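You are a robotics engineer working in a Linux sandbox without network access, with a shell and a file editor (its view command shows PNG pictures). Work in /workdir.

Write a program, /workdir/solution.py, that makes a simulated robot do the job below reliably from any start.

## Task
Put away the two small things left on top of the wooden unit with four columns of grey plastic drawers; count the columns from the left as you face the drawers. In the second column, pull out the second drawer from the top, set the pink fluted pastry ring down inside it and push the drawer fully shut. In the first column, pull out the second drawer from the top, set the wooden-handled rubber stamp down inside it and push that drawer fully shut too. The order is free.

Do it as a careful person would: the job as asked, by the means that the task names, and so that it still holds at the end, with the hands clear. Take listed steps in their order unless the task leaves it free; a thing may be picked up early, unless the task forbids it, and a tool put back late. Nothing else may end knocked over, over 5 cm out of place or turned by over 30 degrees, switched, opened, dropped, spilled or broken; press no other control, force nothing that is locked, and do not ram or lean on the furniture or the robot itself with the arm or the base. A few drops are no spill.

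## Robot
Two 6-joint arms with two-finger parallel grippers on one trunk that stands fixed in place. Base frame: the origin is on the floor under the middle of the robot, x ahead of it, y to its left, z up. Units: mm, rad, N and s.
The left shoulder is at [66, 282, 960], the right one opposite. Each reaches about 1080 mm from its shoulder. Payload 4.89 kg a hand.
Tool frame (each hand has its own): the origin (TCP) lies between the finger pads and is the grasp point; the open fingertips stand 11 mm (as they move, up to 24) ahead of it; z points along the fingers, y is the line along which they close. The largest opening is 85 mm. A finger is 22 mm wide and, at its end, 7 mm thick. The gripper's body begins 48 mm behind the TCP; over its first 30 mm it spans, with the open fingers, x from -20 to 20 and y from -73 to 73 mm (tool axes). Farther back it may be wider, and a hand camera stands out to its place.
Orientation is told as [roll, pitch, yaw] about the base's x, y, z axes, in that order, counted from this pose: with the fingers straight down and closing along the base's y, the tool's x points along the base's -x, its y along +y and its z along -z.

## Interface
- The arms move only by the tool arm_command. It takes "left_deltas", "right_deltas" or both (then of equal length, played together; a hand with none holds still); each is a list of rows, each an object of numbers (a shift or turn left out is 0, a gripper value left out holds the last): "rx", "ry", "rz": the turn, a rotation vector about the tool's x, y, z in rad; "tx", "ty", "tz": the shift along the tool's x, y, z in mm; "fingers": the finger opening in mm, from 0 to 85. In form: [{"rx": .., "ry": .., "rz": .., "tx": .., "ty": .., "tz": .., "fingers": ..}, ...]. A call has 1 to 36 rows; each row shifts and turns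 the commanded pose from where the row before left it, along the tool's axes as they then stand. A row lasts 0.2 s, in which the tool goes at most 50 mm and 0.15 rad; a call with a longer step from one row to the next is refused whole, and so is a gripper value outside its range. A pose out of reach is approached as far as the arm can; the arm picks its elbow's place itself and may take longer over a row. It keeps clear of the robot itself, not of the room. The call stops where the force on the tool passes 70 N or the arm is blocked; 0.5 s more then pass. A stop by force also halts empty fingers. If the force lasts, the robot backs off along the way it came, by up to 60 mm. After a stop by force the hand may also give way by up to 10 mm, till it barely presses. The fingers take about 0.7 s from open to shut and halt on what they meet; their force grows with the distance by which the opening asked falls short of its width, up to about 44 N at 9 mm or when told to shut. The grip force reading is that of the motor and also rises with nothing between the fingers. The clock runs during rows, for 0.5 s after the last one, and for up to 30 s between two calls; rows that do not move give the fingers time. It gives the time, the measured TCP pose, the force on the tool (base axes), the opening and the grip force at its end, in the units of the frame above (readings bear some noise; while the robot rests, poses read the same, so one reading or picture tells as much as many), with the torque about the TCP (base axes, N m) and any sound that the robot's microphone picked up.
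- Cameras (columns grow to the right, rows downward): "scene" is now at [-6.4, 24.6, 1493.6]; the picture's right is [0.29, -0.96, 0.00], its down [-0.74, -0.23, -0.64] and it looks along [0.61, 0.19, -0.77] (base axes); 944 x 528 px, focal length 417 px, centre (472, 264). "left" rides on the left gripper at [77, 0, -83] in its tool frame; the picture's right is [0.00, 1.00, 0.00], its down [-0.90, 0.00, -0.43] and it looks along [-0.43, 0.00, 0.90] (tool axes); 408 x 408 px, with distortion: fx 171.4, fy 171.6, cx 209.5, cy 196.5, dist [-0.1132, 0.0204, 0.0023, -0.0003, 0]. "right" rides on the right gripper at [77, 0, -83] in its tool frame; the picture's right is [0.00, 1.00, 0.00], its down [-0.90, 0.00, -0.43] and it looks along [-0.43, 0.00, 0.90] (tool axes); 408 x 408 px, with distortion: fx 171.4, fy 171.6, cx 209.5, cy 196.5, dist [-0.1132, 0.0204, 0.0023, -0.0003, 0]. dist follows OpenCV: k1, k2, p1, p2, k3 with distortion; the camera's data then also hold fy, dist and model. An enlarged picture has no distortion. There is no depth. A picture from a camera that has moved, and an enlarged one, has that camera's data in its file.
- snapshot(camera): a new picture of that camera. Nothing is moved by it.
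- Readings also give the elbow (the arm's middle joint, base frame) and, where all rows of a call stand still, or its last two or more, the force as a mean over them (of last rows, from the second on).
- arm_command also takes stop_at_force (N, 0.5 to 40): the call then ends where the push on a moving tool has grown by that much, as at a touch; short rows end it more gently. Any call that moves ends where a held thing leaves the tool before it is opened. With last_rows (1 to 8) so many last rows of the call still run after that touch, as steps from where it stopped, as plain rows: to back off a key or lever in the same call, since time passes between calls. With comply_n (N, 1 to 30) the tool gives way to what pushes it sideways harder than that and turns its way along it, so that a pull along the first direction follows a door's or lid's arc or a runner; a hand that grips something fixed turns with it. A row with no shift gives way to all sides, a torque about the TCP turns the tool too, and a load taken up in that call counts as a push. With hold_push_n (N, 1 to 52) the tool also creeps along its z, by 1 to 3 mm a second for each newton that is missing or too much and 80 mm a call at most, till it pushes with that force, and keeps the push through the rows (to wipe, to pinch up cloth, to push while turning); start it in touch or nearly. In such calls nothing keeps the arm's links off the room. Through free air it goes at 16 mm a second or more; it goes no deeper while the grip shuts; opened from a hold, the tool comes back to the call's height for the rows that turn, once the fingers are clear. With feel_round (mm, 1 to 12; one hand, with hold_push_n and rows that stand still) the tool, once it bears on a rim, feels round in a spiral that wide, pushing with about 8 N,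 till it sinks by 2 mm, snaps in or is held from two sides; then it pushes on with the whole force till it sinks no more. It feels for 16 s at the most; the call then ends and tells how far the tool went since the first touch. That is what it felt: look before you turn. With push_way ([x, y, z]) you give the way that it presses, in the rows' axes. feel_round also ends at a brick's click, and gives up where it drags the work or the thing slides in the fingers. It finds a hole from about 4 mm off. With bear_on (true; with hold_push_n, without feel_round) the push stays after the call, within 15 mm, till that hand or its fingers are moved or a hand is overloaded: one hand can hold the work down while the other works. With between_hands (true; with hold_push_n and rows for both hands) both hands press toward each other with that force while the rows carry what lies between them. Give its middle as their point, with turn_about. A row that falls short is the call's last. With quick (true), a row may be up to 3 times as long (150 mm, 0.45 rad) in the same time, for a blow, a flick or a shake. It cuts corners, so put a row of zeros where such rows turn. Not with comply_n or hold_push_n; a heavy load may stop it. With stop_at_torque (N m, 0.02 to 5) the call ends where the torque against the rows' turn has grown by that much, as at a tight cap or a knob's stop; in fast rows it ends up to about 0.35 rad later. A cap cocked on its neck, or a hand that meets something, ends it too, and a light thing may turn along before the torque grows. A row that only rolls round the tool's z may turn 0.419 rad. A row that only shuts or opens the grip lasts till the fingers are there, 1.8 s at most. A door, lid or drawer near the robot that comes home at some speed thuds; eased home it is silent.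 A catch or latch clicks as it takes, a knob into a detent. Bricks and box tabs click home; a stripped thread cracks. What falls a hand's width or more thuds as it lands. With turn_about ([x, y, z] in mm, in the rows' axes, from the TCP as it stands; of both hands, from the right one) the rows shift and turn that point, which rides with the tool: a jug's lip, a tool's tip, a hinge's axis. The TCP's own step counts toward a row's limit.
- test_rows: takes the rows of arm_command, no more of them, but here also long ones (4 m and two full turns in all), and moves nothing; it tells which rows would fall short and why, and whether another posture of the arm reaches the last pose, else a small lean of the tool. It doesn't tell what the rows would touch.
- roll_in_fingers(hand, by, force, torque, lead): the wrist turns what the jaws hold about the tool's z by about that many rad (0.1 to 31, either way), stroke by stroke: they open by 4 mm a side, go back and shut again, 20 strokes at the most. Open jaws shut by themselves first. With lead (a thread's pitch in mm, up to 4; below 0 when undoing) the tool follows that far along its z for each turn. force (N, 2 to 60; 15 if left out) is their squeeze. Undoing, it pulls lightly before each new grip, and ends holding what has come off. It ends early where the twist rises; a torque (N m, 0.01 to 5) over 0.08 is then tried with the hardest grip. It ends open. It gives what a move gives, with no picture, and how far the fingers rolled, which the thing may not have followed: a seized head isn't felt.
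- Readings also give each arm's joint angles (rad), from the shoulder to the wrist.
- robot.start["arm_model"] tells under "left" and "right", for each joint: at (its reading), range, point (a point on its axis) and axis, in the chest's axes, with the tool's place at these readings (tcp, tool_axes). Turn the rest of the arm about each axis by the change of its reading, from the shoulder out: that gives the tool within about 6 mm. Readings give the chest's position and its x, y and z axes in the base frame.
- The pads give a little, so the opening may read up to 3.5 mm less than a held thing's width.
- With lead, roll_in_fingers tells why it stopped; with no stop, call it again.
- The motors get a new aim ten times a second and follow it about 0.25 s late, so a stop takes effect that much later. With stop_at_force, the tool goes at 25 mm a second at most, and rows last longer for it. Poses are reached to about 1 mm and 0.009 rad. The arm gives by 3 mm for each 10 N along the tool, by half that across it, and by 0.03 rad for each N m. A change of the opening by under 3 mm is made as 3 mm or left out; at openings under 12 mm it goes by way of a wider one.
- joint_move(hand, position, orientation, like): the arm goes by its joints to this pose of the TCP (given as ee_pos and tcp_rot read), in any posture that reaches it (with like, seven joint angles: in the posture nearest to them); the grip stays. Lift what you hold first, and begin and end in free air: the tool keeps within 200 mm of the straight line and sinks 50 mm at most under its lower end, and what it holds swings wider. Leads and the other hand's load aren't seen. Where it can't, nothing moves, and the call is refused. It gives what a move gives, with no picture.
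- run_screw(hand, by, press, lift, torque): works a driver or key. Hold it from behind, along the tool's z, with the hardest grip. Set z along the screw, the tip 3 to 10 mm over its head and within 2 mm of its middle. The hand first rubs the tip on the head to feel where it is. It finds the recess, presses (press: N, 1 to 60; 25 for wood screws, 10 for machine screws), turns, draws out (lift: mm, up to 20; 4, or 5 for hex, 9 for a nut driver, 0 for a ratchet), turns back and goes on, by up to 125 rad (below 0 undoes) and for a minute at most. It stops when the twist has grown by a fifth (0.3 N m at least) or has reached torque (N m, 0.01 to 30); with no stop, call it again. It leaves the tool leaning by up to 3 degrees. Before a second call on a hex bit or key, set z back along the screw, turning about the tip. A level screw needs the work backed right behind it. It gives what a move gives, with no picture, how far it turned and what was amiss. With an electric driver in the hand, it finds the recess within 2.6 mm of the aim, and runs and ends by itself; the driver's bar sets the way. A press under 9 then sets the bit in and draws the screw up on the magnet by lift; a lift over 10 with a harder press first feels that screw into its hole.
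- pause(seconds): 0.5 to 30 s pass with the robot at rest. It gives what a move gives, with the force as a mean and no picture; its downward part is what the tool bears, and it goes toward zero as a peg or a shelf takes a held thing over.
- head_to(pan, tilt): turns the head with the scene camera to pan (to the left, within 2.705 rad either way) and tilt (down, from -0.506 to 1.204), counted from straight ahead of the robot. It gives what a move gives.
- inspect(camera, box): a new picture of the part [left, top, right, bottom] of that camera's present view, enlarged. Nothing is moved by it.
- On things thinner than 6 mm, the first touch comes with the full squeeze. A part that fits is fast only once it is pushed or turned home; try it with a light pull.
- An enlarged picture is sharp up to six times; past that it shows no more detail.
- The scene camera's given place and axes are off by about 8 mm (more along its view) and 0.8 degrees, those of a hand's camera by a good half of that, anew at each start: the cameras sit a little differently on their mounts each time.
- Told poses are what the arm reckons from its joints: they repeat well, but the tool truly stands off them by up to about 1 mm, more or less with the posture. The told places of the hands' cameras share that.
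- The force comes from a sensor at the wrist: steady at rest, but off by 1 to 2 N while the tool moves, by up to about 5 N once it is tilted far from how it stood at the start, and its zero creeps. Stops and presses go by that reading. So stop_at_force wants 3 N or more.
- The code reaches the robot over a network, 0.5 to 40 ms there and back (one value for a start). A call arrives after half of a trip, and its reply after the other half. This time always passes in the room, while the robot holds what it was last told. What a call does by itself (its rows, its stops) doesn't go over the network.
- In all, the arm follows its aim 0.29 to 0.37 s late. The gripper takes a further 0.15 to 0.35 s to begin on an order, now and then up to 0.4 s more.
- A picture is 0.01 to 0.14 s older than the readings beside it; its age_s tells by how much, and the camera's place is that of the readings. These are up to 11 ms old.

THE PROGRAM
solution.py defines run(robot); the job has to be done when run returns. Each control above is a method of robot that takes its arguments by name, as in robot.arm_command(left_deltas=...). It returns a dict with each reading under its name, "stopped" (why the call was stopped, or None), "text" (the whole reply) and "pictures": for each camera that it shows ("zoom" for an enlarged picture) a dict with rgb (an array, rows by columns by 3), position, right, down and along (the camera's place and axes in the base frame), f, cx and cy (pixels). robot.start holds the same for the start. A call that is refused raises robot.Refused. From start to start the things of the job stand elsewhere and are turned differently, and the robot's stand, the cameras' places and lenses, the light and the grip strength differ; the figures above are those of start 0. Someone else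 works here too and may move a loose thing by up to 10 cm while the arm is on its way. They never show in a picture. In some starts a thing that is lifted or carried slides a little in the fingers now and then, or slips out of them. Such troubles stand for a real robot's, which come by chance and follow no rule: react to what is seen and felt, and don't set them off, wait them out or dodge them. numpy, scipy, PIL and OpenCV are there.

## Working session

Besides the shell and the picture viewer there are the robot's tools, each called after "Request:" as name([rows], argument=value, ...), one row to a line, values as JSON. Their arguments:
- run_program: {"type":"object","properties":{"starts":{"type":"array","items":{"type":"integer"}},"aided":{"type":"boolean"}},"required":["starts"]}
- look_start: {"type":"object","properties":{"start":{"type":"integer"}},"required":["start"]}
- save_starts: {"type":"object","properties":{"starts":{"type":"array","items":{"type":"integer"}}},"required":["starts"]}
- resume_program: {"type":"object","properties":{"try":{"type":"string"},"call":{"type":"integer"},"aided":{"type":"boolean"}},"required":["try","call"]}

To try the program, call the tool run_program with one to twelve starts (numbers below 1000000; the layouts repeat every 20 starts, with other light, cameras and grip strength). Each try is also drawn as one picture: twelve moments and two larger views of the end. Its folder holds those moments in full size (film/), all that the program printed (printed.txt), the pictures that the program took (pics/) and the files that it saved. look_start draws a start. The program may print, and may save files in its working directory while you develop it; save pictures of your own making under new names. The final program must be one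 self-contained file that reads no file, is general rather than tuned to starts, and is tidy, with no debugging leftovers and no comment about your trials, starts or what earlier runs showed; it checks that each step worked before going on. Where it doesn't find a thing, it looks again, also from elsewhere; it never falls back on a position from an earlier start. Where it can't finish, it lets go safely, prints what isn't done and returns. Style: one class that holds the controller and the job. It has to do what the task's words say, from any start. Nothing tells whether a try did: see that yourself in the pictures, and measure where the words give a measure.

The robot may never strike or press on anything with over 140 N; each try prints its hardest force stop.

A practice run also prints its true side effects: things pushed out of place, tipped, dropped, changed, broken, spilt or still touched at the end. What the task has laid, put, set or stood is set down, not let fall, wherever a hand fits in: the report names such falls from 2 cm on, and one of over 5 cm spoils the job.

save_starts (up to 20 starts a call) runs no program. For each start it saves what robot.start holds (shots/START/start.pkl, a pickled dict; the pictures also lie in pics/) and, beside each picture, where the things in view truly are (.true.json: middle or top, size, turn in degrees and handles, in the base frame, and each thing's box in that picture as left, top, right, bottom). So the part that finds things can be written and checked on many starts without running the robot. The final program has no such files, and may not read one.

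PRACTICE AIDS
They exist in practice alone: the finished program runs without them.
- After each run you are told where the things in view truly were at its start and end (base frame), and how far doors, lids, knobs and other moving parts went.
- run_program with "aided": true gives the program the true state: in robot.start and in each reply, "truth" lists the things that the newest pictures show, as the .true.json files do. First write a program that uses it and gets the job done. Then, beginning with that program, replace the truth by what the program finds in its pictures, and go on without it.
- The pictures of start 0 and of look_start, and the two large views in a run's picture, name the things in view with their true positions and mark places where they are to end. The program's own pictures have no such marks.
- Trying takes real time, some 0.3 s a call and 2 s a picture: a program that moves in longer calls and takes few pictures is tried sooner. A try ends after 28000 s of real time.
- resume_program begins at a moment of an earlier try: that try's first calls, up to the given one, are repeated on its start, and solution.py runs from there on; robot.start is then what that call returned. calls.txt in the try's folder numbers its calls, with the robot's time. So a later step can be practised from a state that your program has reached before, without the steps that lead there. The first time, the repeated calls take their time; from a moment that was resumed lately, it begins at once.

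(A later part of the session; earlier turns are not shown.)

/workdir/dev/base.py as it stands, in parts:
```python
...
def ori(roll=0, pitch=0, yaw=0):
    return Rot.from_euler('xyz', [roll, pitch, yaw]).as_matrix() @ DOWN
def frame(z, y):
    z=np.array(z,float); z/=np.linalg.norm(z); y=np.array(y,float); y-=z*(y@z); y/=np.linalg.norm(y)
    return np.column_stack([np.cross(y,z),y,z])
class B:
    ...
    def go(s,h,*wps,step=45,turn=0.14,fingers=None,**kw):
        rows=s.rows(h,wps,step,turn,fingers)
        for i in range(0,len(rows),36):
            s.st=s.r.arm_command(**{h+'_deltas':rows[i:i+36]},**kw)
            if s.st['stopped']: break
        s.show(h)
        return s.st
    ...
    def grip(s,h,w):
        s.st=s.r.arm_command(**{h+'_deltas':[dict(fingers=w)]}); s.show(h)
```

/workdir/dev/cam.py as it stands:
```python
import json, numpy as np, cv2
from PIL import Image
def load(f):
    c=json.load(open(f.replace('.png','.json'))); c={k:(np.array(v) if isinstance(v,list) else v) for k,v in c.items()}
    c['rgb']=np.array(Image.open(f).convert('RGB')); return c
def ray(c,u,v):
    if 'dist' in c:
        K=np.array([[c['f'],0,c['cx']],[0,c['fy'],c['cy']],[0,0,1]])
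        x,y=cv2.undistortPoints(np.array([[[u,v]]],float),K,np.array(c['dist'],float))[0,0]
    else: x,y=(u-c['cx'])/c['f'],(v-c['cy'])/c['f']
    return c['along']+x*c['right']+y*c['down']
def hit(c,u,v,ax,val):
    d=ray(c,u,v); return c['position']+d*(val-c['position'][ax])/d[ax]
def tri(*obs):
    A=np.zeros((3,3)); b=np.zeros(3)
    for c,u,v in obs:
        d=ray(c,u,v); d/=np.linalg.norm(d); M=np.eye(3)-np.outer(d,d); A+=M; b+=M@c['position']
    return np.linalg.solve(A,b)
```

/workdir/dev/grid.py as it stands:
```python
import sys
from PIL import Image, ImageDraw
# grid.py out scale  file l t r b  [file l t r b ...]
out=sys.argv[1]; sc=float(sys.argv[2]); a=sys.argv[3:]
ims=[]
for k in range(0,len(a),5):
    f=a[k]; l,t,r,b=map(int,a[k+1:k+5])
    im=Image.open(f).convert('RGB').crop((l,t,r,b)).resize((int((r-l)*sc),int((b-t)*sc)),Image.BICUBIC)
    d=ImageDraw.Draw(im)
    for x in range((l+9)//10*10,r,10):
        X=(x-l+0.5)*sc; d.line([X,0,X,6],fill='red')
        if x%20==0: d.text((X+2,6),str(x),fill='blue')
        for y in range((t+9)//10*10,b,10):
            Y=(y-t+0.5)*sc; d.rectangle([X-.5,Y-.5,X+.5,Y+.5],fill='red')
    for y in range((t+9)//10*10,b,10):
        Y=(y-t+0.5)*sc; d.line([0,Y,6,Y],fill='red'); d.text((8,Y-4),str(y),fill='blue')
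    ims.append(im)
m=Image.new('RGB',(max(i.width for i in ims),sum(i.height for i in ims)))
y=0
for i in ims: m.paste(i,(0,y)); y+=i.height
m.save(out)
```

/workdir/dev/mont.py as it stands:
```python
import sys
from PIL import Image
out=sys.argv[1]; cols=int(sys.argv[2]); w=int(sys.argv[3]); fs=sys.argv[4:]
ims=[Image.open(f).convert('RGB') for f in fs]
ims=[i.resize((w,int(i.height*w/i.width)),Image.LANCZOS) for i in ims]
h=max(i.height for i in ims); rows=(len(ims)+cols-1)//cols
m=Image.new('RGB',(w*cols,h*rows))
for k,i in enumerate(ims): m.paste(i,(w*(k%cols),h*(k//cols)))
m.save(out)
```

```bash
cd /workdir && cat dev/base.py > solution.py && cat >> solution.py <<'EOF'
def thing(st,name):
    return next(t for t in st['truth'] if t['name']==name)
def run(robot):
    b=B(robot)
    H1=np.array(thing(robot.start,'first column fifth drawer')['handles'][0])
    H2=np.array(thing(robot.start,'second column fifth drawer')['handles'][0])
    S=np.array(thing(robot.start,'rubber stamp')['handles'][0])
    G=np.array(thing(robot.start,'fluted pastry cutter')['centre'])
    b.go('left',([400,560,1000],ori(0,0,0.4)))
    b.go('right',([400,-560,1000],ori(0,0,-0.4)))
    b.st=robot.head_to(pan=0.1,tilt=0.8)
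    print(b.st['pictures'].keys())
    robot.snapshot(camera='scene')
    t=np.radians(28); z=np.array([np.cos(t),0,-np.sin(t)])
    Q=frame(z,[0,0,-1])
    print(Q)
    T=H1+[-9,0,13]
    b.go('left',([450,330,800],ori(0,-0.3,0)),(T-z*120,Q),fingers=48)
    robot.snapshot(camera='left')
    b.go('left',(T-z*30,Q))
    robot.snapshot(camera='left')
    b.go('left',(T,Q),step=10,stop_at_force=6)
    robot.inspect(camera='left',box=[120,140,300,320])
    b.grip('left',0)
    robot.inspect(camera='left',box=[120,140,300,320])
    for d in (10,30,100,170,230):
        b.go('left',(T-[d,0,0],Q),step=15)
    robot.snapshot(camera='left')
    robot.snapshot(camera='scene')
    b.grip('left',48)
    b.go('left',(T-[230,0,0]-z*50,Q),(T+[-200,0,200],ori(0,-0.3,0)),fingers=48)
    b.go('left',(T+[-100,0,150],ori(0,-0.0,0)),fingers=0)
    robot.snapshot(camera='left')
    b.go('left',(T+[-100,0,0],None))
    b.go('left',(T+[-100,0,-60],None),step=5,stop_at_force=5)
    robot.snapshot(camera='left')
    robot.snapshot(camera='scene')
    b.go('left',(T+[-100,0,150],None))
EOF
```

```text
(no output)
```

Request:
run_program(starts=[0], aided=true)

```text
start 0: the program ran to its end; ended at 34 s after 28 calls; force stops 0; side effects: none; picture: runs/003_start0/film.png
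truly, at the start (base frame, mm): second column fifth drawer middle [980.0, -57.0, 508.0], slid to 0.0 (shut 0.0, open 320.0); fluted pastry cutter middle [820.0, -290.0, 727.0], turned 0.0 degrees; first column fifth drawer middle [980.0, 278.0, 508.0], slid to 0.0 (shut 0.0, open 320.0); rubber stamp middle [823.0, 303.0, 751.0], turned 11.0 degrees; letter tray middle [973.0, -85.0, 919.0], turned -82.0 degrees; letter tray middle [973.0, -86.0, 873.0], turned -82.0 degrees; letter tray middle [973.0, -85.0, 827.0], turned -82.0 degrees; letter tray middle [973.0, -86.0, 781.0], turned -82.0 degrees; letter tray middle [973.0, -85.0, 735.0], turned -82.0 degrees
truly, at the end (base frame, mm): second column fifth drawer middle [980.0, -57.0, 508.0], slid to 0.0 (shut 0.0, open 320.0); fluted pastry cutter middle [820.0, -290.0, 727.0], turned 0.0 degrees; first column fifth drawer middle [783.0, 278.0, 508.0], slid to 197.1 (shut 0.0, open 320.0); rubber stamp middle [823.0, 303.0, 751.0], turned 11.0 degrees; first column fifth drawer top [791.0, 278.0, 492.0], turned -90.0 degrees; drawing paper sheet middle [973.0, 281.0, 712.0], its own corners [[823.0, 366.0, 712.0], [844.0, 167.0, 712.0], [1123.0, 196.0, 712.0], [1102.0, 395.0, 712.0]], 100% lying open; first column top drawer middle [980.0, 278.0, 607.0], slid to 0.0 (shut 0.0, open 320.0); first column fourth drawer middle [980.0, 278.0, 408.0], slid to 0.0 (shut 0.0, open 320.0)
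truly, parts that move: second column fifth drawer slides from 0 (shut) to 320 (open) mm: 0 at the start, 0 to 0 on the way, 0 at the end; first column fifth drawer slides from 0 (shut) to 320 (open) mm: 0 at the start, 0 to 218.8 on the way, 197.1 at the end; first column top drawer slides from 0 (shut) to 320 (open) mm: 0 at the start, 0 to 0 on the way, 0 at the end; first column fourth drawer slides from 0 (shut) to 320 (open) mm: 0 at the start, 0 to 0 on the way, 0 at the end; first column third drawer slides from 0 (shut) to 320 (open) mm: 0 at the start, 0 to 0 on the way, 0 at the end; second column top drawer slides from 0 (shut) to 320 (open) mm: 0 at the start, 0 to 0 on the way, 0 at the end; first column second drawer slides from 0 (shut) to 320 (open) mm: 0 at the start, 0 to 0 on the way, 0 at the end; second column fourth drawer slides from 0 (shut) to 320 (open) mm: 0 at the start, 0 to 0 on the way, 0 at the end
1, -0.12, -0.22] w 48.4 0.0 q [0.017, 1.513, 0.0, 1.646, 4.241, 1.588, 1.58] stopped: None
left t 13.6 [760.8, 277.7, 553.5] [-1.082, 0.0, 1.572] F [-1.7, 1.4, -0.3] T [-0.1, -0.19, -0.21] w 48.4 0.2 q [0.017, 1.546, 0.0, 1.55, 4.178, 1.588, 1.58] stopped: None
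left t 15.4 [759.9, 277.6, 551.7] [-1.077, 0.0, 1.572] F [-2.9, 0.7, -0.6] T [0.09, -0.17, 0.09] w 33.6 44.3 q [0.017, 1.546, 0.0, 1.552, 4.175, 1.588, 1.58] stopped: None
left t 16.5 [752.8, 277.6, 551.7] [-1.082, 0.0, 1.571] F [0.4, -2.5, -4.2] T [-0.06, -0.34, -0.09] w 33.6 43.2 q [0.017, 1.55, 0.0, 1.567, 4.199, 1.587, 1.58] stopped: None
left t 17.5 [731.1, 277.7, 551.7] [-1.082, 0.0, 1.569] F [0.4, -2.2, -10.1] T [-0.15, -0.35, -0.21] w 33.6 44.1 q [0.017, 1.55, 0.0, 1.623, 4.255, 1.585, 1.58] stopped: None
left t 19.1 [661.0, 277.8, 551.8] [-1.082, 0.002, 1.569] F [1.2, -4.0, -11.1] T [-0.08, -0.81, -0.19] w 33.6 44.4 q [0.019, 1.569, 0.0, 1.782, 4.435, 1.587, 1.58] stopped: None
left t 20.8 [591.2, 277.7, 551.9] [-1.082, 0.002, 1.569] F [0.3, -4.0, -13.7] T [-0.11, 0.25, -0.27] w 33.6 44.3 q [0.024, 1.62, 0.0, 1.916, 4.618, 1.59, 1.581] stopped: None
left t 22.4 [541.0, 277.6, 551.8] [-1.082, 0.002, 1.569] F [0.7, -0.1, -15.8] T [-0.11, -0.5, -0.13] w 33.6 43.7 q [0.03, 1.676, 0.0, 1.997, 4.754, 1.593, 1.585] stopped: None
left t 24.5 [542.1, 277.7, 551.9] [-1.08, 0.002, 1.569] F [-1.1, 0.6, -0.1] T [-0.03, -0.14, -0.13] w 48.4 0.0 q [0.028, 1.674, 0.0, 1.995, 4.751, 1.593, 1.585] stopped: None
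left t 25.3 [537.8, 277.2, 555.0] [-1.08, -0.007, 1.578] F [-0.6, 1.2, -0.2] T [-0.07, -0.11, -0.19] w 48.4 0.1 q [0.042, 1.67, 0.0, 2.007, 4.756, 1.616, 1.587] stopped: None
left t 28.8 [659.9, 277.8, 702.8] [-0.002, 0.0, 0.0] F [-0.6, 0.2, -0.8] T [-0.02, -0.1, -0.01] w 0.0 32.5 q [0.014, 0.744, 0.0, 1.82, 2.562, 1.571, 0.012] stopped: None
left t 30.2 [661.5, 278.1, 552.8] [-0.002, 0.002, 0.0] F [-0.1, 0.4, 0.8] T [-0.05, -0.01, 0.02] w 0.0 31.7 q [0.012, 1.068, 0.0, 1.731, 2.798, 1.569, 0.014] stopped: None
left t 32.7 [662.7, 277.9, 515.4] [-0.002, 0.0, 0.0] F [-0.2, 0.2, 0.2] T [-0.03, -0.08, 0.0] w 0.0 34.0 q [0.012, 1.154, 0.0, 1.688, 2.843, 1.569, 0.014] stopped: stopped in row 10 (left hand): the force on the tool changed by as much as was asked; the commanded pose now lies on the row's line, as far along as the tool got
left t 34.4 [660.2, 277.8, 703.2] [-0.002, -0.003, 0.0] F [-0.4, 0.4, 0.3] T [-0.06, -0.05, 0.01] w 0.0 32.4 q [0.014, 0.742, 0.0, 1.822, 2.566, 1.569, 0.014] stopped: None
```

```bash
cd /workdir && P=runs/003_start0/pics; ls $P/*.png | xargs -n1 basename | tr '\n' ' '; head -12 runs/003_start0/printed.txt; python3 dev/mont.py pics/a.png 4 440 $(ls $P/0*_left.png $P/*zoom.png | sort | tail -n +2); python3 dev/mont.py pics/b.png 2 944 $(ls $P/0*_scene.png | tail -n +2)
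```

```text
000_left.png 000_right.png 000_scene.png 005_scene.png 007_left.png 010_left.png 012_zoom.png 014_zoom.png 021_left.png 022_scene.png 027_left.png 030_left.png 031_scene.png left t 2.1 [399.4, 560.3, 1000.0] [-0.003, 0.002, 0.398] F [-0.1, -0.2, -0.3] T [0.06, 0.01, 0.0] w 85.2 0.1 q [-0.766, -0.311, 0.0, 2.199, 1.885, 1.567, -0.368] stopped: None
right t 4.7 [399.4, -559.4, 1000.0] [0.009, -0.003, -0.396] F [0.3, 0.1, -0.2] T [0.0, 0.06, 0.0] w 85.2 0.1 q [-0.77, -0.314, 0.0, 2.203, 1.888, 1.562, -0.375] stopped: None
dict_keys([])
[[ 0.         -0.46947156  0.88294759]
 [-1.          0.          0.        ]
 [-0.         -0.88294759 -0.46947156]]
left t 10.5 [655.8, 278.6, 610.9] [-1.082, 0.002, 1.572] F [-1.2, 1.1, -0.3] T [-0.06, -0.15, -0.15] w 48.4 0.1 q [0.019, 1.431, 0.0, 1.925, 4.437, 1.588, 1.583] stopped: None
left t 11.8 [735.5, 278.3, 567.0] [-1.082, 0.0, 1.572] F [-1.5, 1.5, 0.1] T [-0.1, -0.12, -0.22] w 48.4 0.0 q [0.017, 1.513, 0.0, 1.646, 4.241, 1.588, 1.58] stopped: None
left t 13.6 [760.8, 277.7, 553.5] [-1.082, 0.0, 1.572] F [-1.7, 1.4, -0.3] T [-0.1, -0.19, -0.21] w 48.4 0.2 q [0.017, 1.546, 0.0, 1.55, 4.178, 1.588, 1.58] stopped: None
left t 15.4 [759.9, 277.6, 551.7] [-1.077, 0.0, 1.572] F [-2.9, 0.7, -0.6] T [0.09, -0.17, 0.09] w 33.6 44.3 q [0.017, 1.546, 0.0, 1.552, 4.175, 1.588, 1.58] stopped: None
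left t 16.5 [752.8, 277.6, 551.7] [-1.082, 0.0, 1.571] F [0.4, -2.5, -4.2] T [-0.06, -0.34, -0.09] w 33.6 43.2 q [0.017, 1.55, 0.0, 1.567, 4.199, 1.587, 1.58] stopped: None
left t 17.5 [731.1, 277.7, 551.7] [-1.082, 0.0, 1.569] F [0.4, -2.2, -10.1] T [-0.15, -0.35, -0.21] w 33.6 44.1 q [0.017, 1.55, 0.0, 1.623, 4.255, 1.585, 1.58] stopped: None
```

View /workdir/pics/a.png

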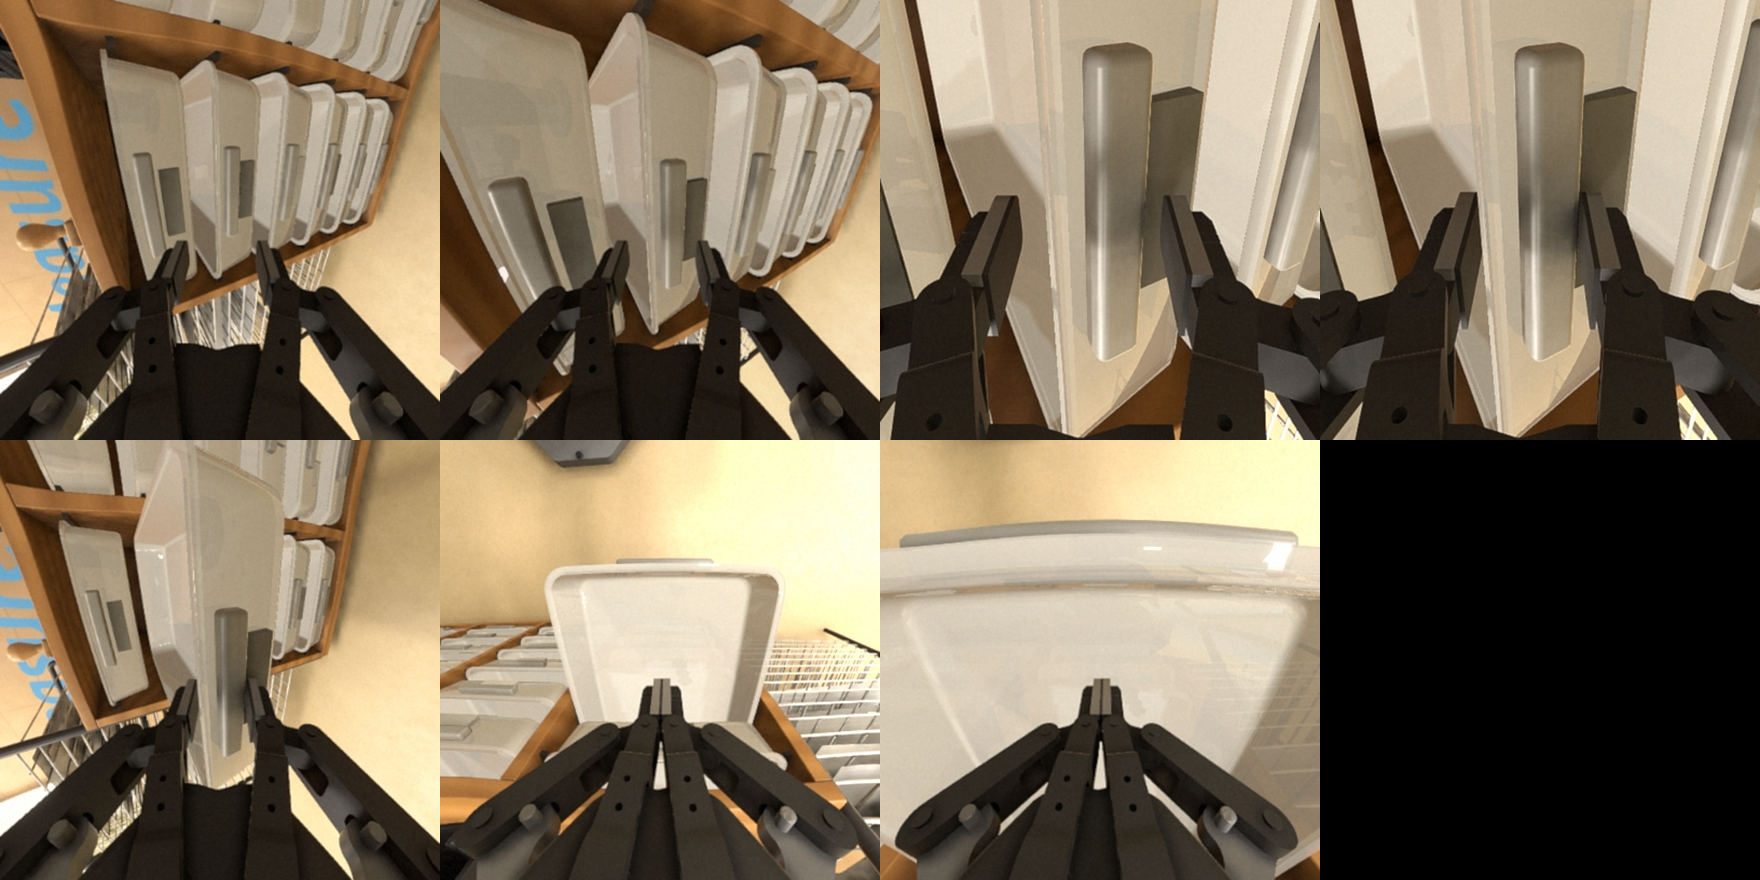

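View /workdir/pics/b.png

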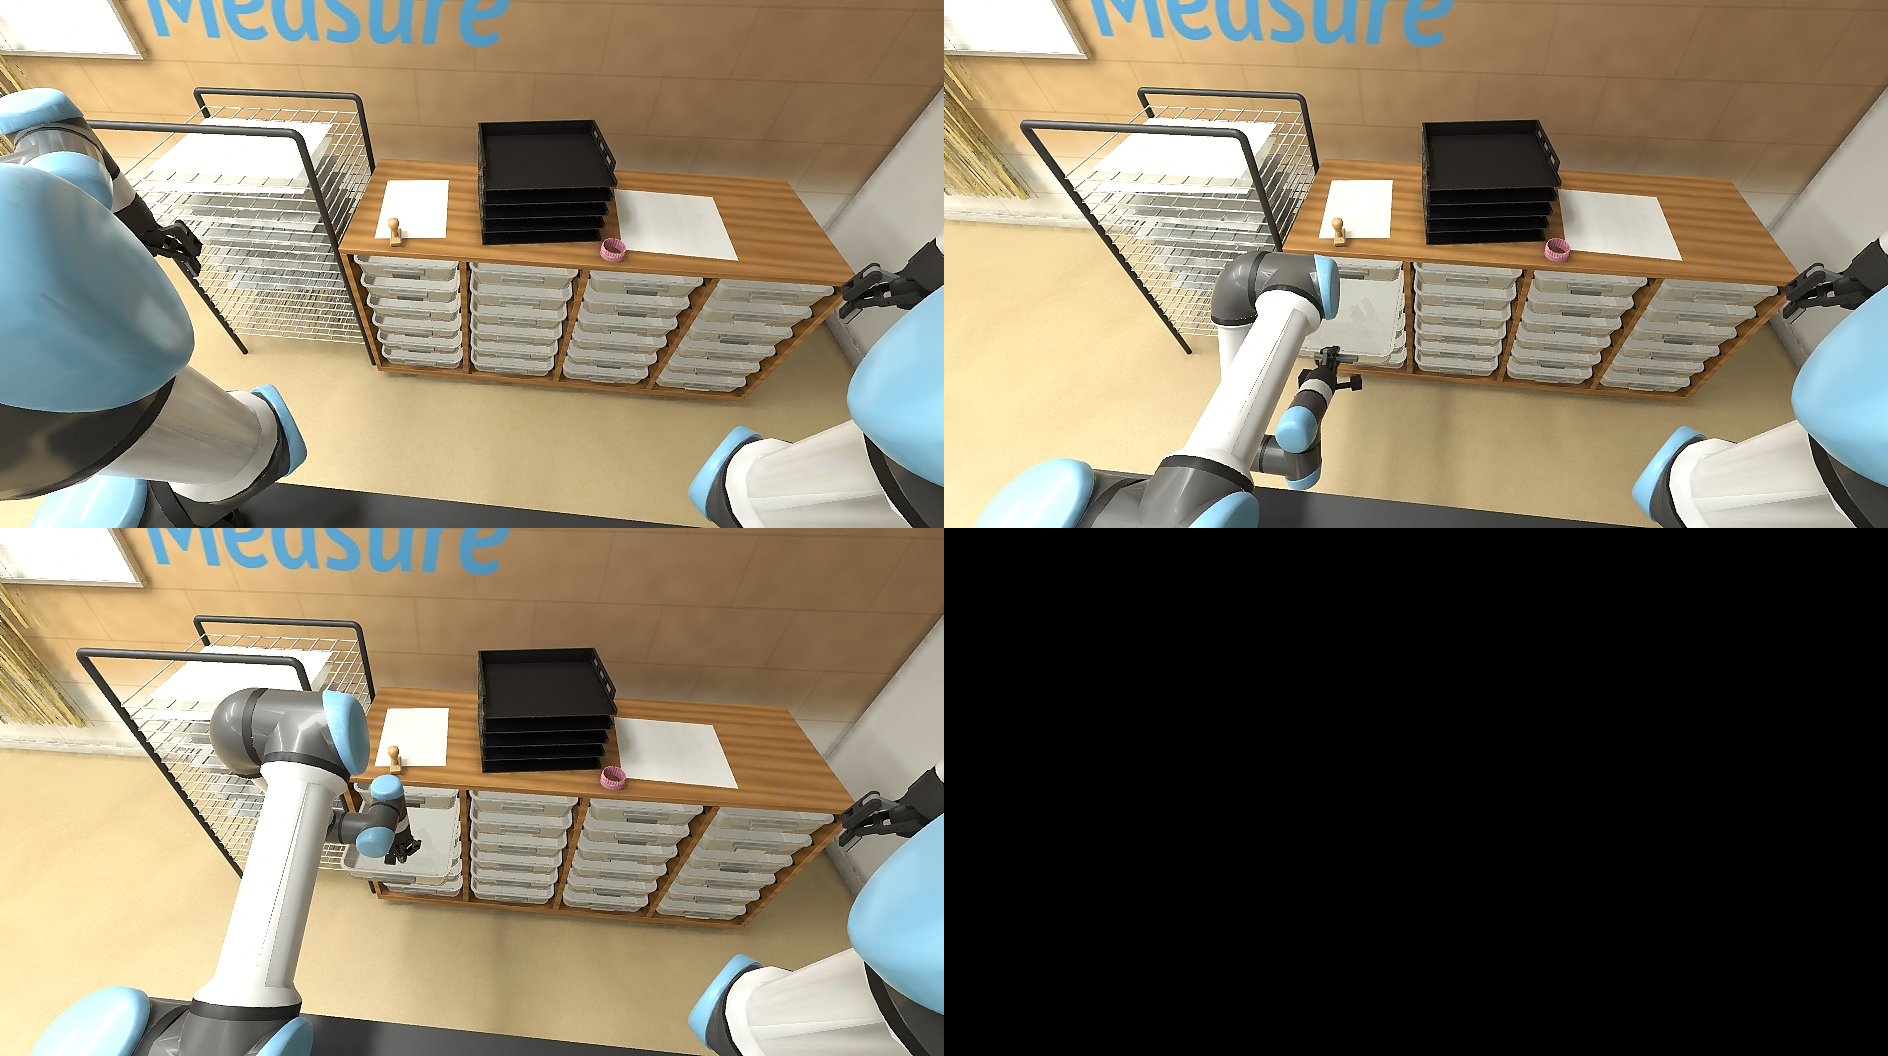

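```bash
cd /workdir && cat dev/base.py > solution.py && cat >> solution.py <<'EOF'
def thing(st,name):
    return next(t for t in st['truth'] if t['name']==name)
def zoom(robot,st,h,P,half):
    p=np.array(st[h+'_ee_pos']); R=ori(*st[h+'_tcp_rot'])
    t=R.T@(np.array(P)-p)-[77,0,-83]
    x,y,z=t[1],-0.903*t[0]-0.429*t[2],-0.429*t[0]+0.903*t[2]
    u,v=209.5+171*x/z,196.5+171*y/z
    return robot.inspect(camera=h,box=[int(u-half),int(v-half),int(u+half),int(v+half)])
def run(robot):
    b=B(robot)
    S=np.array(thing(robot.start,'rubber stamp')['handles'][0])
    G=np.array(thing(robot.start,'fluted pastry cutter')['centre'])
    b.go('left',([400,560,1000],ori(0,0,0.4)))
    b.go('right',([400,-560,1000],ori(0,0,-0.4)))
    b.st=robot.head_to(pan=0.1,tilt=0.8)
    robot.snapshot(camera='scene')
    robot.inspect(camera='scene',box=[150,80,650,400])
    robot.inspect(camera='scene',box=[450,100,900,420])
    robot.inspect(camera='left',box=[110,200,310,320])
    b.go('left',([560,330,950],ori(0,-0.1,0)),(S+[-110,0,120],ori(0,-0.3,0)))
    robot.snapshot(camera='left'); zoom(robot,b.st,'left',S-[0,0,20],45)
    b.go('left',(S+[-75,0,25],ori(0,-1.1,0)))
    robot.snapshot(camera='left'); zoom(robot,b.st,'left',S-[0,0,20],50)
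    b.go('left',(S+[-30,0,100],ori(0,-0.3,0)),(S+[0,-70,50],ori(0,-0.6,1.5)))
    robot.snapshot(camera='left'); zoom(robot,b.st,'left',S-[0,0,20],55)
    b.go('right',([600,-330,950],ori(0,-0.1,0)),(G+[-110,0,120],ori(0,-0.3,0)))
    robot.snapshot(camera='right'); zoom(robot,b.st,'right',G,45)
    b.go('right',(G+[-75,0,60],ori(0,-1.1,0)))
    robot.snapshot(camera='right'); zoom(robot,b.st,'right',G,50)
    b.go('right',(G+[-20,0,70],ori(0,-0.25,0)))
    robot.snapshot(camera='right'); zoom(robot,b.st,'right',G,50)
    b.go('right',(G+[0,0,10],ori(0,-0.25,0)),step=10,stop_at_force=6)
    b.grip('right',58); b.grip('right',54); b.grip('right',0)
    zoom(robot,b.st,'right',G,60)
    b.grip('right',85)
    b.go('right',(G+[-100,0,170],ori(0,-0.25,0)))
    b.go('left',(S+[0,-40,70],ori(0,-0.3,0)),(S+[-15,0,50],ori(0,-0.3,0)),(S,None),step=20)
    b.grip('left',0)
    zoom(robot,b.st,'left',S,60)
    b.go('left',(S+[0,0,20],None),step=10)
    b.go('left',(S+[0,0,-10],None),step=4,stop_at_force=4)
    b.grip('left',60)
    b.go('left',(S+[-20,0,80],None))
EOF
```

```text
(no output)
```

Request:
run_program(starts=[0], aided=true)

```text
start 0: the program ran to its end; ended at 45 s after 39 calls; force stops 0; side effects: none; picture: runs/004_start0/film.png
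truly, at the start (base frame, mm): second column fifth drawer middle [980.0, -57.0, 508.0], slid to 0.0 (shut 0.0, open 320.0); fluted pastry cutter middle [820.0, -290.0, 727.0], turned 0.0 degrees; first column fifth drawer middle [980.0, 278.0, 508.0], slid to 0.0 (shut 0.0, open 320.0); rubber stamp middle [823.0, 303.0, 751.0], turned 11.0 degrees; letter tray middle [973.0, -85.0, 919.0], turned -82.0 degrees; letter tray middle [973.0, -86.0, 873.0], turned -82.0 degrees; letter tray middle [973.0, -85.0, 827.0], turned -82.0 degrees; letter tray middle [973.0, -86.0, 781.0], turned -82.0 degrees; letter tray middle [973.0, -85.0, 735.0], turned -82.0 degrees
truly, at the end (base frame, mm): second column fifth drawer middle [980.0, -57.0, 508.0], slid to 0.0 (shut 0.0, open 320.0); fluted pastry cutter middle [820.0, -290.0, 727.0], turned 0.0 degrees; first column fifth drawer middle [980.0, 278.0, 508.0], slid to 0.0 (shut 0.0, open 320.0); rubber stamp middle [824.0, 303.0, 751.0], turned 11.0 degrees; drawing paper sheet middle [973.0, 281.0, 712.0], its own corners [[823.0, 365.0, 712.0], [844.0, 167.0, 712.0], [1123.0, 196.0, 712.0], [1102.0, 395.0, 712.0]], 100% lying open; first column top drawer middle [980.0, 278.0, 607.0], slid to 0.0 (shut 0.0, open 320.0); letter tray middle [973.0, -85.0, 919.0], turned -82.0 degrees; letter tray middle [973.0, -86.0, 873.0], turned -82.0 degrees; letter tray middle [973.0, -85.0, 827.0], turned -82.0 degrees; letter tray middle [973.0, -86.0, 781.0], turned -82.0 degrees; drawing paper sheet middle [973.0, -479.0, 712.0], its own corners [[841.0, -322.0, 712.0], [825.0, -622.0, 712.0], [1105.0, -636.0, 712.0], [1121.0, -337.0, 713.0]], 100% lying open; letter tray middle [973.0, -85.0, 735.0], turned -82.0 degrees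; third column top drawer middle [980.0, -392.0, 607.0], slid to 0.0 (shut 0.0, open 320.0)
truly, parts that move: second column fifth drawer slides from 0 (shut) to 320 (open) mm: 0 at the start, 0 to 0 on the way, 0 at the end; first column fifth drawer slides from 0 (shut) to 320 (open) mm: 0 at the start, 0 to 0 on the way, 0 at the end; first column top drawer slides from 0 (shut) to 320 (open) mm: 0 at the start, 0 to 0 on the way, 0 at the end; second column top drawer slides from 0 (shut) to 320 (open) mm: 0 at the start, 0 to 0 on the way, 0 at the end; first column fourth drawer slides from 0 (shut) to 320 (open) mm: 0 at the start, 0 to 0 on the way, 0 at the end; third column top drawer slides from 0 (shut) to 320 (open) mm: 0 at the start, 0 to 0 on the way, 0 at the end; third column fifth drawer slides from 0 (shut) to 320 (open) mm: 0 at the start, 0 to 0 on the way, 0 at the end; third column fourth drawer slides from 0 (shut) to 320 (open) mm: 0 at the start, 0 to 0 on the way, 0 at the end
8, 0.0, 1.977, 4.067, 1.562, -0.002] stopped: None
right t 21.7 [800.1, -290.3, 796.8] [-0.003, -0.253, 0.004] F [0.2, -0.6, 0.6] T [0.08, 0.04, 0.02] w 85.2 0.0 q [-0.005, 0.756, 0.0, 1.552, 2.56, 1.573, -0.009] stopped: None
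right t 24.9 [819.9, -290.5, 737.1] [-0.005, -0.253, 0.004] F [-0.8, -0.6, 0.1] T [0.09, -0.1, 0.01] w 85.2 0.0 q [-0.005, 0.887, 0.0, 1.487, 2.627, 1.573, -0.009] stopped: None
right t 26.9 [819.8, -290.4, 737.0] [0.003, -0.251, 0.002] F [-0.3, -0.3, 0.4] T [0.06, -0.01, 0.01] w 61.9 16.7 q [-0.007, 0.887, 0.0, 1.487, 2.627, 1.564, -0.009] stopped: None
right t 28.8 [819.8, -290.4, 737.0] [0.003, -0.251, 0.002] F [-0.6, -0.3, 0.1] T [0.04, -0.08, 0.01] w 61.9 26.4 q [-0.007, 0.887, 0.0, 1.487, 2.627, 1.564, -0.009] stopped: None
right t 30.2 [819.8, -290.4, 737.1] [0.003, -0.251, 0.002] F [-0.1, -0.5, 0.4] T [0.06, 0.01, 0.01] w 61.9 42.8 q [-0.007, 0.887, 0.0, 1.487, 2.627, 1.564, -0.009] stopped: None
right t 31.5 [819.8, -290.4, 737.1] [0.003, -0.251, 0.002] F [-0.2, -0.3, 0.4] T [0.05, 0.0, 0.0] w 85.2 0.0 q [-0.007, 0.887, 0.0, 1.487, 2.627, 1.564, -0.009] stopped: None
right t 33.1 [720.1, -288.6, 896.7] [-0.004, -0.251, -0.004] F [-0.1, -0.4, 0.5] T [0.09, 0.0, 0.0] w 85.2 0.0 q [-0.002, 0.459, 0.0, 1.754, 2.464, 1.576, 0.002] stopped: None
left t 37.1 [823.0, 302.5, 772.9] [-0.004, -0.298, 0.0] F [-0.5, 0.3, 0.8] T [-0.02, -0.05, -0.02] w 85.2 0.2 q [-0.024, 0.826, 0.0, 1.517, 2.641, 1.56, -0.023] stopped: None
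left t 39.6 [823.0, 302.6, 773.0] [-0.004, -0.298, 0.0] F [-0.9, 0.7, 1.0] T [-0.09, -0.09, -0.04] w 30.8 43.4 q [-0.024, 0.826, 0.0, 1.517, 2.641, 1.56, -0.023] stopped: None
left t 40.8 [823.1, 303.7, 792.6] [-0.004, -0.298, 0.0] F [-0.5, 0.5, -0.2] T [-0.06, -0.06, -0.02] w 30.8 43.9 q [-0.026, 0.794, 0.0, 1.513, 2.606, 1.56, -0.024] stopped: None
left t 42.9 [823.6, 302.8, 774.0] [-0.004, -0.298, 0.0] F [-1.7, 0.7, 2.9] T [-0.07, -0.09, -0.02] w 30.8 43.8 q [-0.026, 0.824, 0.0, 1.515, 2.639, 1.56, -0.024] stopped: stopped in row 8 (left hand): the force on the tool changed by as much as was asked; the commanded pose now lies on the row's line, as far along as the tool got
left t 44.1 [823.5, 303.0, 772.9] [-0.004, -0.298, 0.0] F [-0.8, 0.5, 0.6] T [-0.07, -0.09, -0.02] w 59.5 0.1 q [-0.026, 0.826, 0.0, 1.517, 2.641, 1.56, -0.024] stopped: None
left t 45.1 [803.1, 302.6, 852.8] [-0.004, -0.3, 0.0] F [-0.5, 0.6, -0.5] T [-0.07, -0.1, -0.03] w 59.5 0.0 q [-0.026, 0.665, 0.0, 1.564, 2.529, 1.56, -0.024] stopped: None
```

```bash
cd /workdir && P=runs/004_start0/pics; ls $P/*.png | xargs -n1 basename | tr '\n' ' '; python3 dev/mont.py pics/a.png 5 380 $(ls $P/0*_left.png $P/0*_right.png $P/*zoom.png | sort | tail -n +5)
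```

```text
000_left.png 000_right.png 000_scene.png 005_scene.png 006_zoom.png 007_zoom.png 008_zoom.png 010_left.png 011_zoom.png 013_left.png 014_zoom.png 017_left.png 018_zoom.png 020_right.png 021_zoom.png 023_right.png 024_zoom.png 027_right.png 028_zoom.png 034_zoom.png 041_zoom.png 
```

View /workdir/pics/a.png

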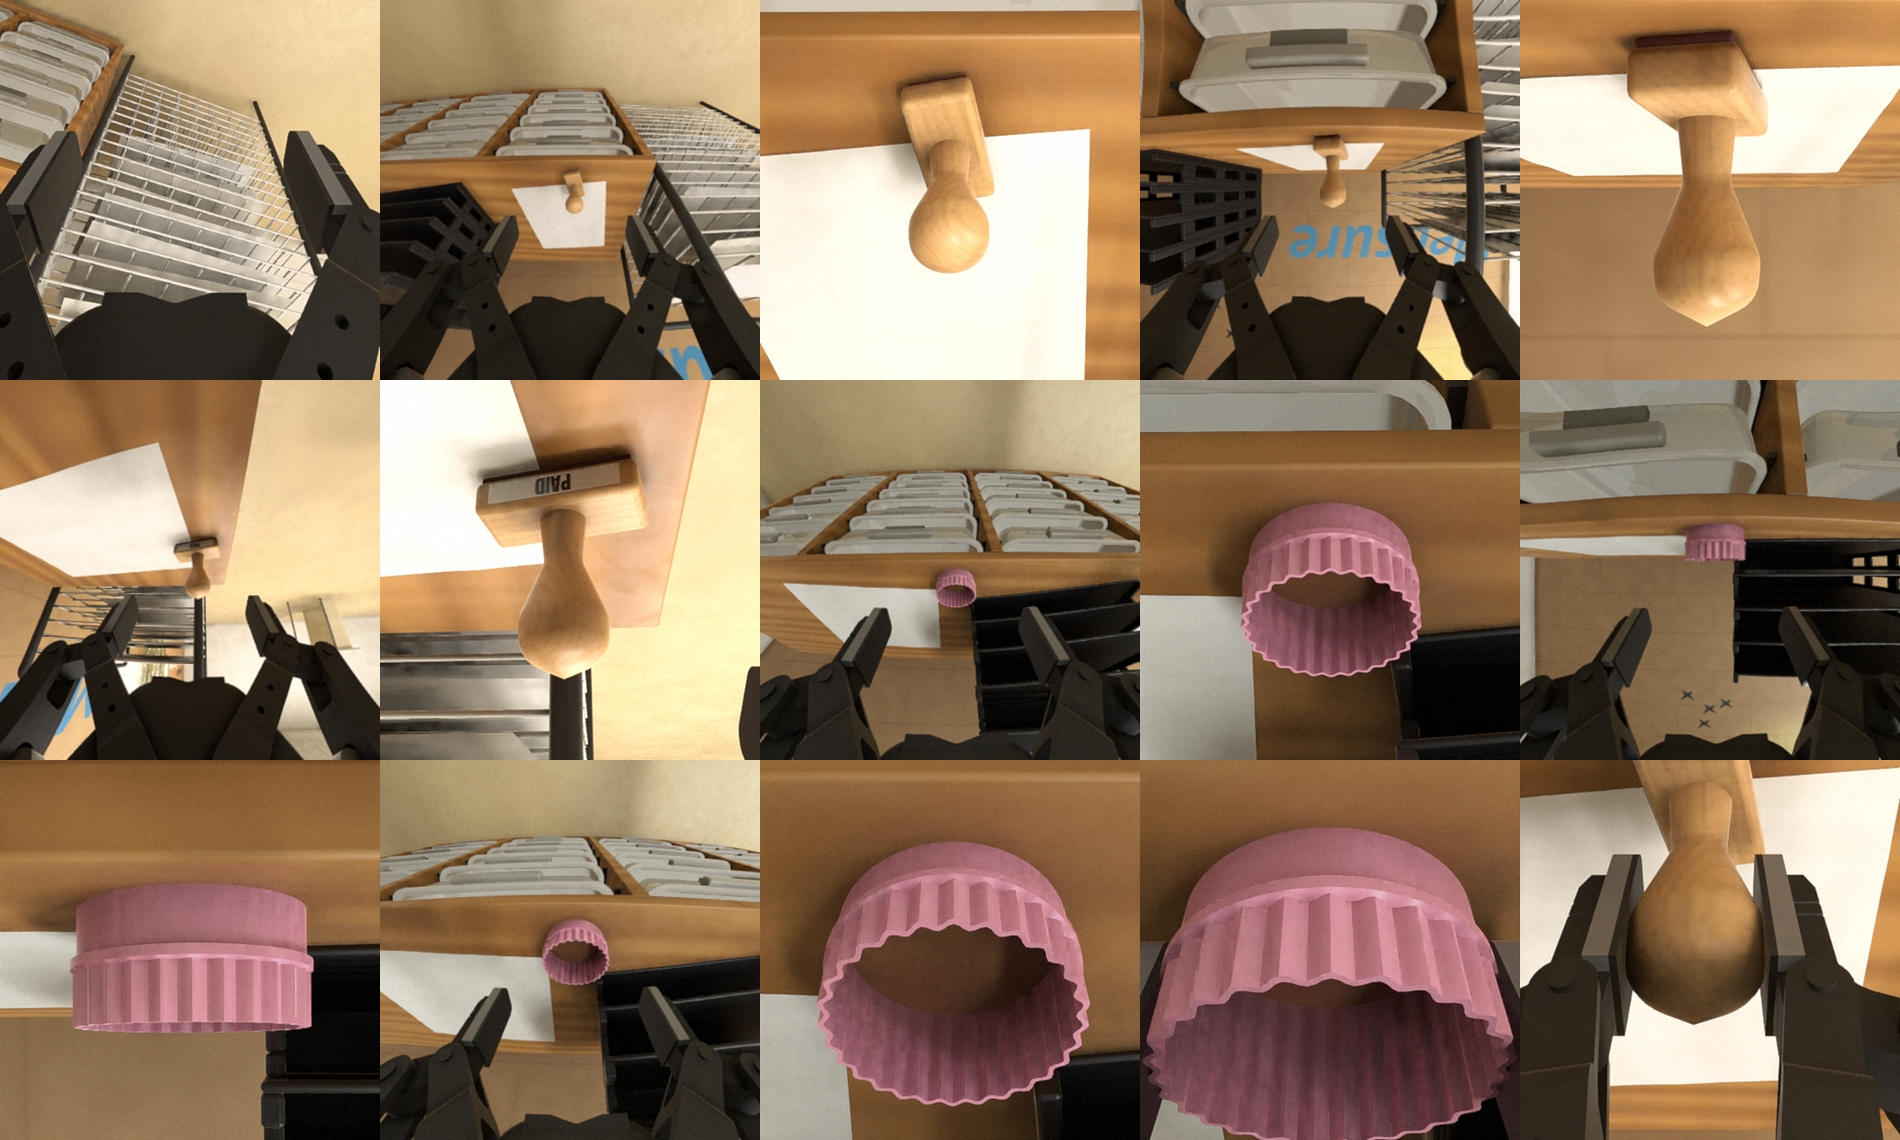

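```bash
cd /workdir && cat > /tmp/a.py <<'EOF'
import sys; sys.path.insert(0,'dev')
from cam import *
from scipy.optimize import least_squares
from scipy.spatial.transform import Rotation as Rot
P='runs/004_start0/pics/'
for f in ('006_zoom','007_zoom'):
    c=load(P+f+'.png'); print({k:v for k,v in c.items() if k!='rgb'},c['rgb'].shape)
EOF
python3 /tmp/a.py; P=runs/004_start0/pics; python3 dev/grid.py pics/a.png 2 $P/006_zoom.png 0 0 826 528
```

```text
{'position': array([1.5000e+00, 8.9000e+00, 1.5004e+03]), 'right': array([ 0.1007, -0.9949,  0.    ]), 'down': array([-0.7132, -0.0722, -0.6972]), 'along': array([ 0.6936,  0.0702, -0.7169]), 'f': 687.5, 'cx': 590.8, 'cy': 303.6, 'age_s': 0.048} (528, 944, 3)
{'position': array([1.5000e+00, 8.9000e+00, 1.5004e+03]), 'right': array([ 0.1007, -0.9949,  0.    ]), 'down': array([-0.7132, -0.0722, -0.6972]), 'along': array([ 0.6937,  0.0702, -0.7169]), 'f': 687.5, 'cx': 165.2, 'cy': 270.6, 'age_s': 0.045} (528, 944, 3)
```

View /workdir/pics/a.png

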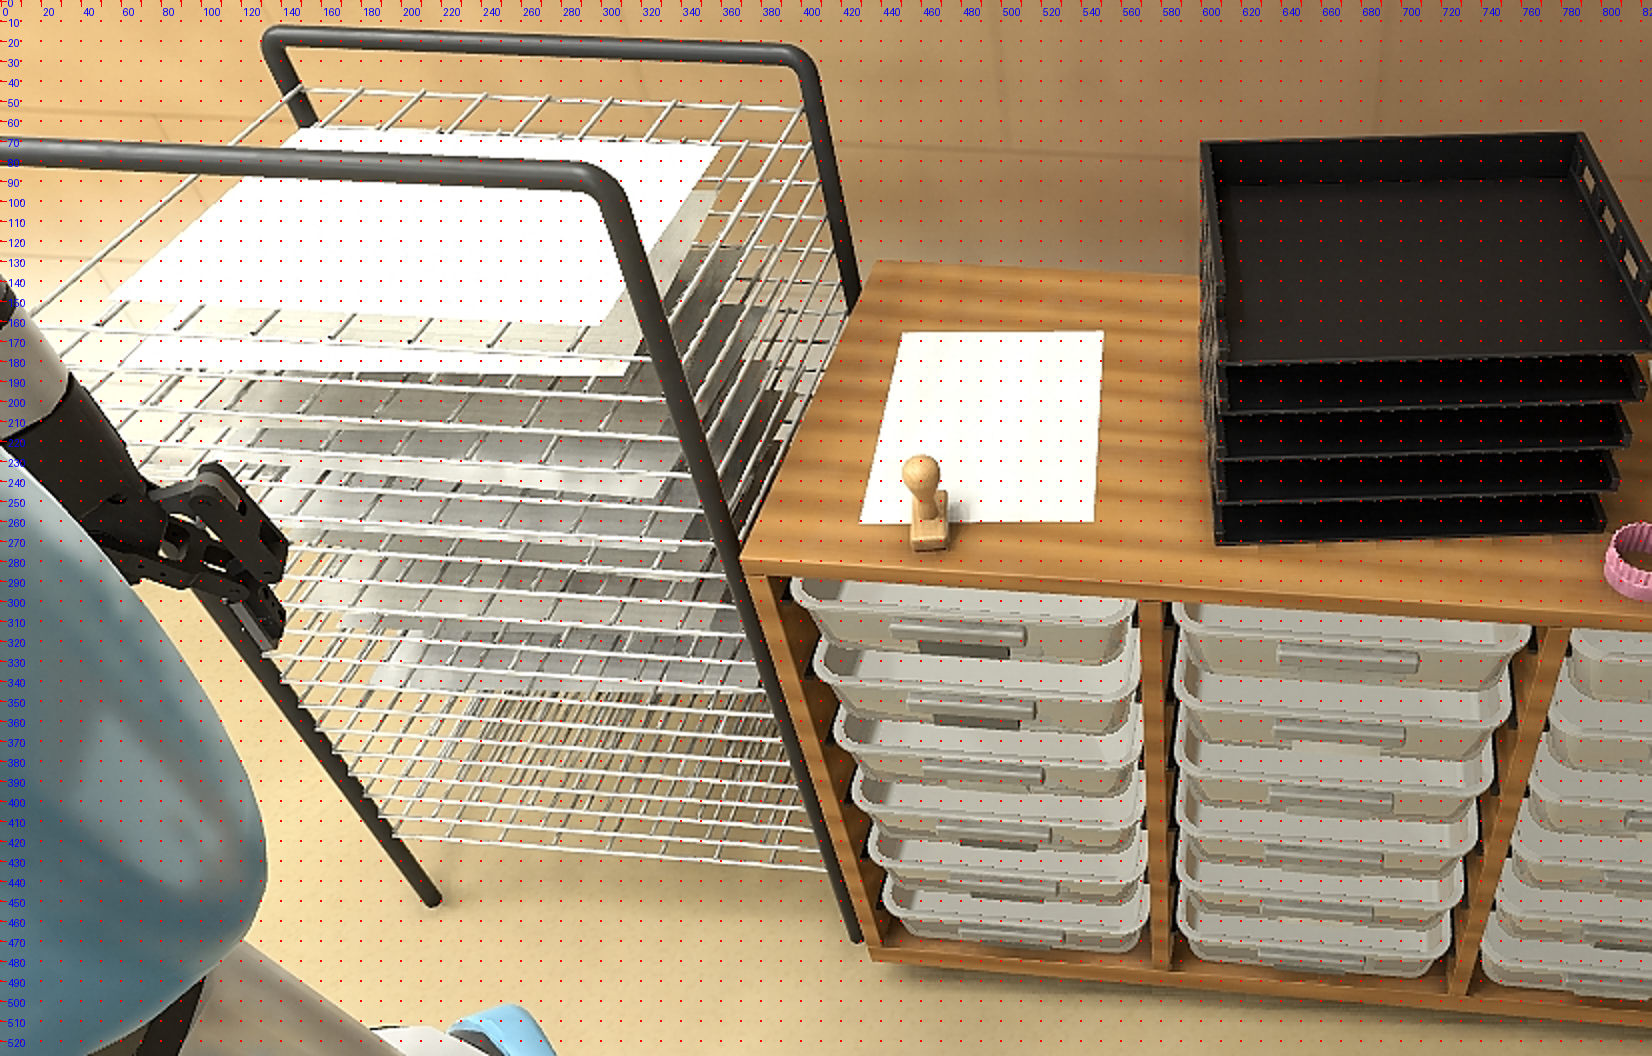

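```bash
cd /workdir && cat > /tmp/a.py <<'EOF'
import sys; sys.path.insert(0,'dev')
from cam import *
from scipy.optimize import least_squares
from scipy.spatial.transform import Rotation as Rot
np.set_printoptions(precision=1,suppress=True)
P='runs/004_start0/pics/'
c=load(P+'006_zoom.png')
pts=[((823,366,712),(429,260.7)),((844,167,712),(546.5,259.5)),((1123,196,712),(551.5,164.3)),((1102,395,712),(450.5,165.5)),
((1079,96,942),(599.5,70.5)),((1125,-230,942),(791,65.5)),((821,60,712),(607,272)),((867,-266,712),(803,265)),
((770,278,639),(478.5,313.5)),((770,278,540),(486,351)),((770,278,440.5),(491.5,384)),((770,278,341),(497,414)),((770,278,242),(502,441)),((770,278,142.5),(506.5,466)),
((770,-57,639),(674,328.5)),((770,-57,540),(670,365.5)),((770,-57,440.5),(666,398)),((770,-57,341),(662.5,427.5)),((770,-57,242),(660,454))]
X=np.array([p[0] for p in pts],float); U=np.array([p[1] for p in pts],float)
def adj(c,x):
    R=Rot.from_rotvec(x[3:]).as_matrix(); d=dict(c); d['position']=c['position']+x[:3]
    for k in('right','down','along'): d[k]=R@c[k]
    return d
def proj(c,X):
    D=X-c['position']; z=D@c['along']; return np.stack([c['cx']+c['f']*(D@c['right'])/z,c['cy']+c['f']*(D@c['down'])/z],-1)
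s=least_squares(lambda x:(proj(adj(c,x),X)-U).ravel(),np.zeros(6),loss='soft_l1')
print(s.x[:3],np.degrees(s.x[3:]),np.abs(s.fun).max(), s.fun.std())
d=adj(c,s.x)
print('top front-left',hit(d,369.5,279,2,712),'front',hit(d,700,300,2,712),'back-left',hit(d,437,129.5,2,712),'back',hit(d,598,137,2,712))
print('rack foot',hit(d,428,469,2,0),hit(d,217,450,2,0))
f=hit(d,428,469,2,0); print('rack top',hit(d,305,85,0,f[0]), 'back post', hit(d,404,22,1,f[1]))
for x in (772,778):
  print(x,'under top',hit(d,570,299,0,x),'div1',hit(d,569.5,300,0,x),hit(d,581,301,0,x),hit(d,576,482,0,x),hit(d,585,483,0,x),'side',hit(d,373,287,0,x),hit(d,383,287,0,x),'bottom',hit(d,437,479,0,x),hit(d,440,472,0,x))
e=adj(load(P+'007_zoom.png'),s.x)
import pickle; pickle.dump(s.x,open('/tmp/adj.pkl','wb'))
from PIL import ImageDraw
im=Image.fromarray(e['rgb']).resize((1888,1056),Image.BICUBIC); dr=ImageDraw.Draw(im)
def line(a,b): 
    u=proj(e,np.array([a,b],float))*2+0.5; dr.line([tuple(u[0]),tuple(u[1])],fill='lime')
x0,x1,y0,y1=770,1225,-907,458
for a,b in [((x0,y0,712),(x0,y1,712)),((x0,y0,712),(x1,y0,712)),((x1,y0,712),(x1,y1,712))]: line(a,b)
for k in range(5):
    for s_ in(-10,10): line((775,445.5-335*k+s_,690),(775,445.5-335*k+s_,70))
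im.crop((0,150,1600,1056)).save('pics/a.png')
EOF
python3 /tmp/a.py
```

```text
[-19.   -8.    7.4] [ 0.4  0.3 -0.3] 2.162763306929122 0.7840974558889164
top front-left [769.1 454.7 712. ] front [768.8 -93.8 712. ] back-left [1229.2  457.3  712. ] back [1229.3  112.6  712. ]
rack foot [825.2 499.4   0. ] [ 829.2 1048.2    0. ]
rack top [ 825.2  486.9 1031.5] back post [1276.2  499.4  921.8]
772 under top [772.  118.3 691.8] div1 [772.  119.2 689.3] [772.  100.  688.7] [772.  122.3  92.1] [772.  101.6  91. ] side [772.  454.9 690.3] [772.  437.1 691.9] bottom [772.  454.   51.9] [772. 441.  86.]
778 under top [778.  119.2 685.6] div1 [778.  120.1 683.1] [778.  100.8 682.5] [778.  123.2  81.4] [778.  102.4  80.2] side [778.  458.3 684.1] [778.  440.4 685.7] bottom [778.  457.5  40.9] [778.  444.4  75.2]
```

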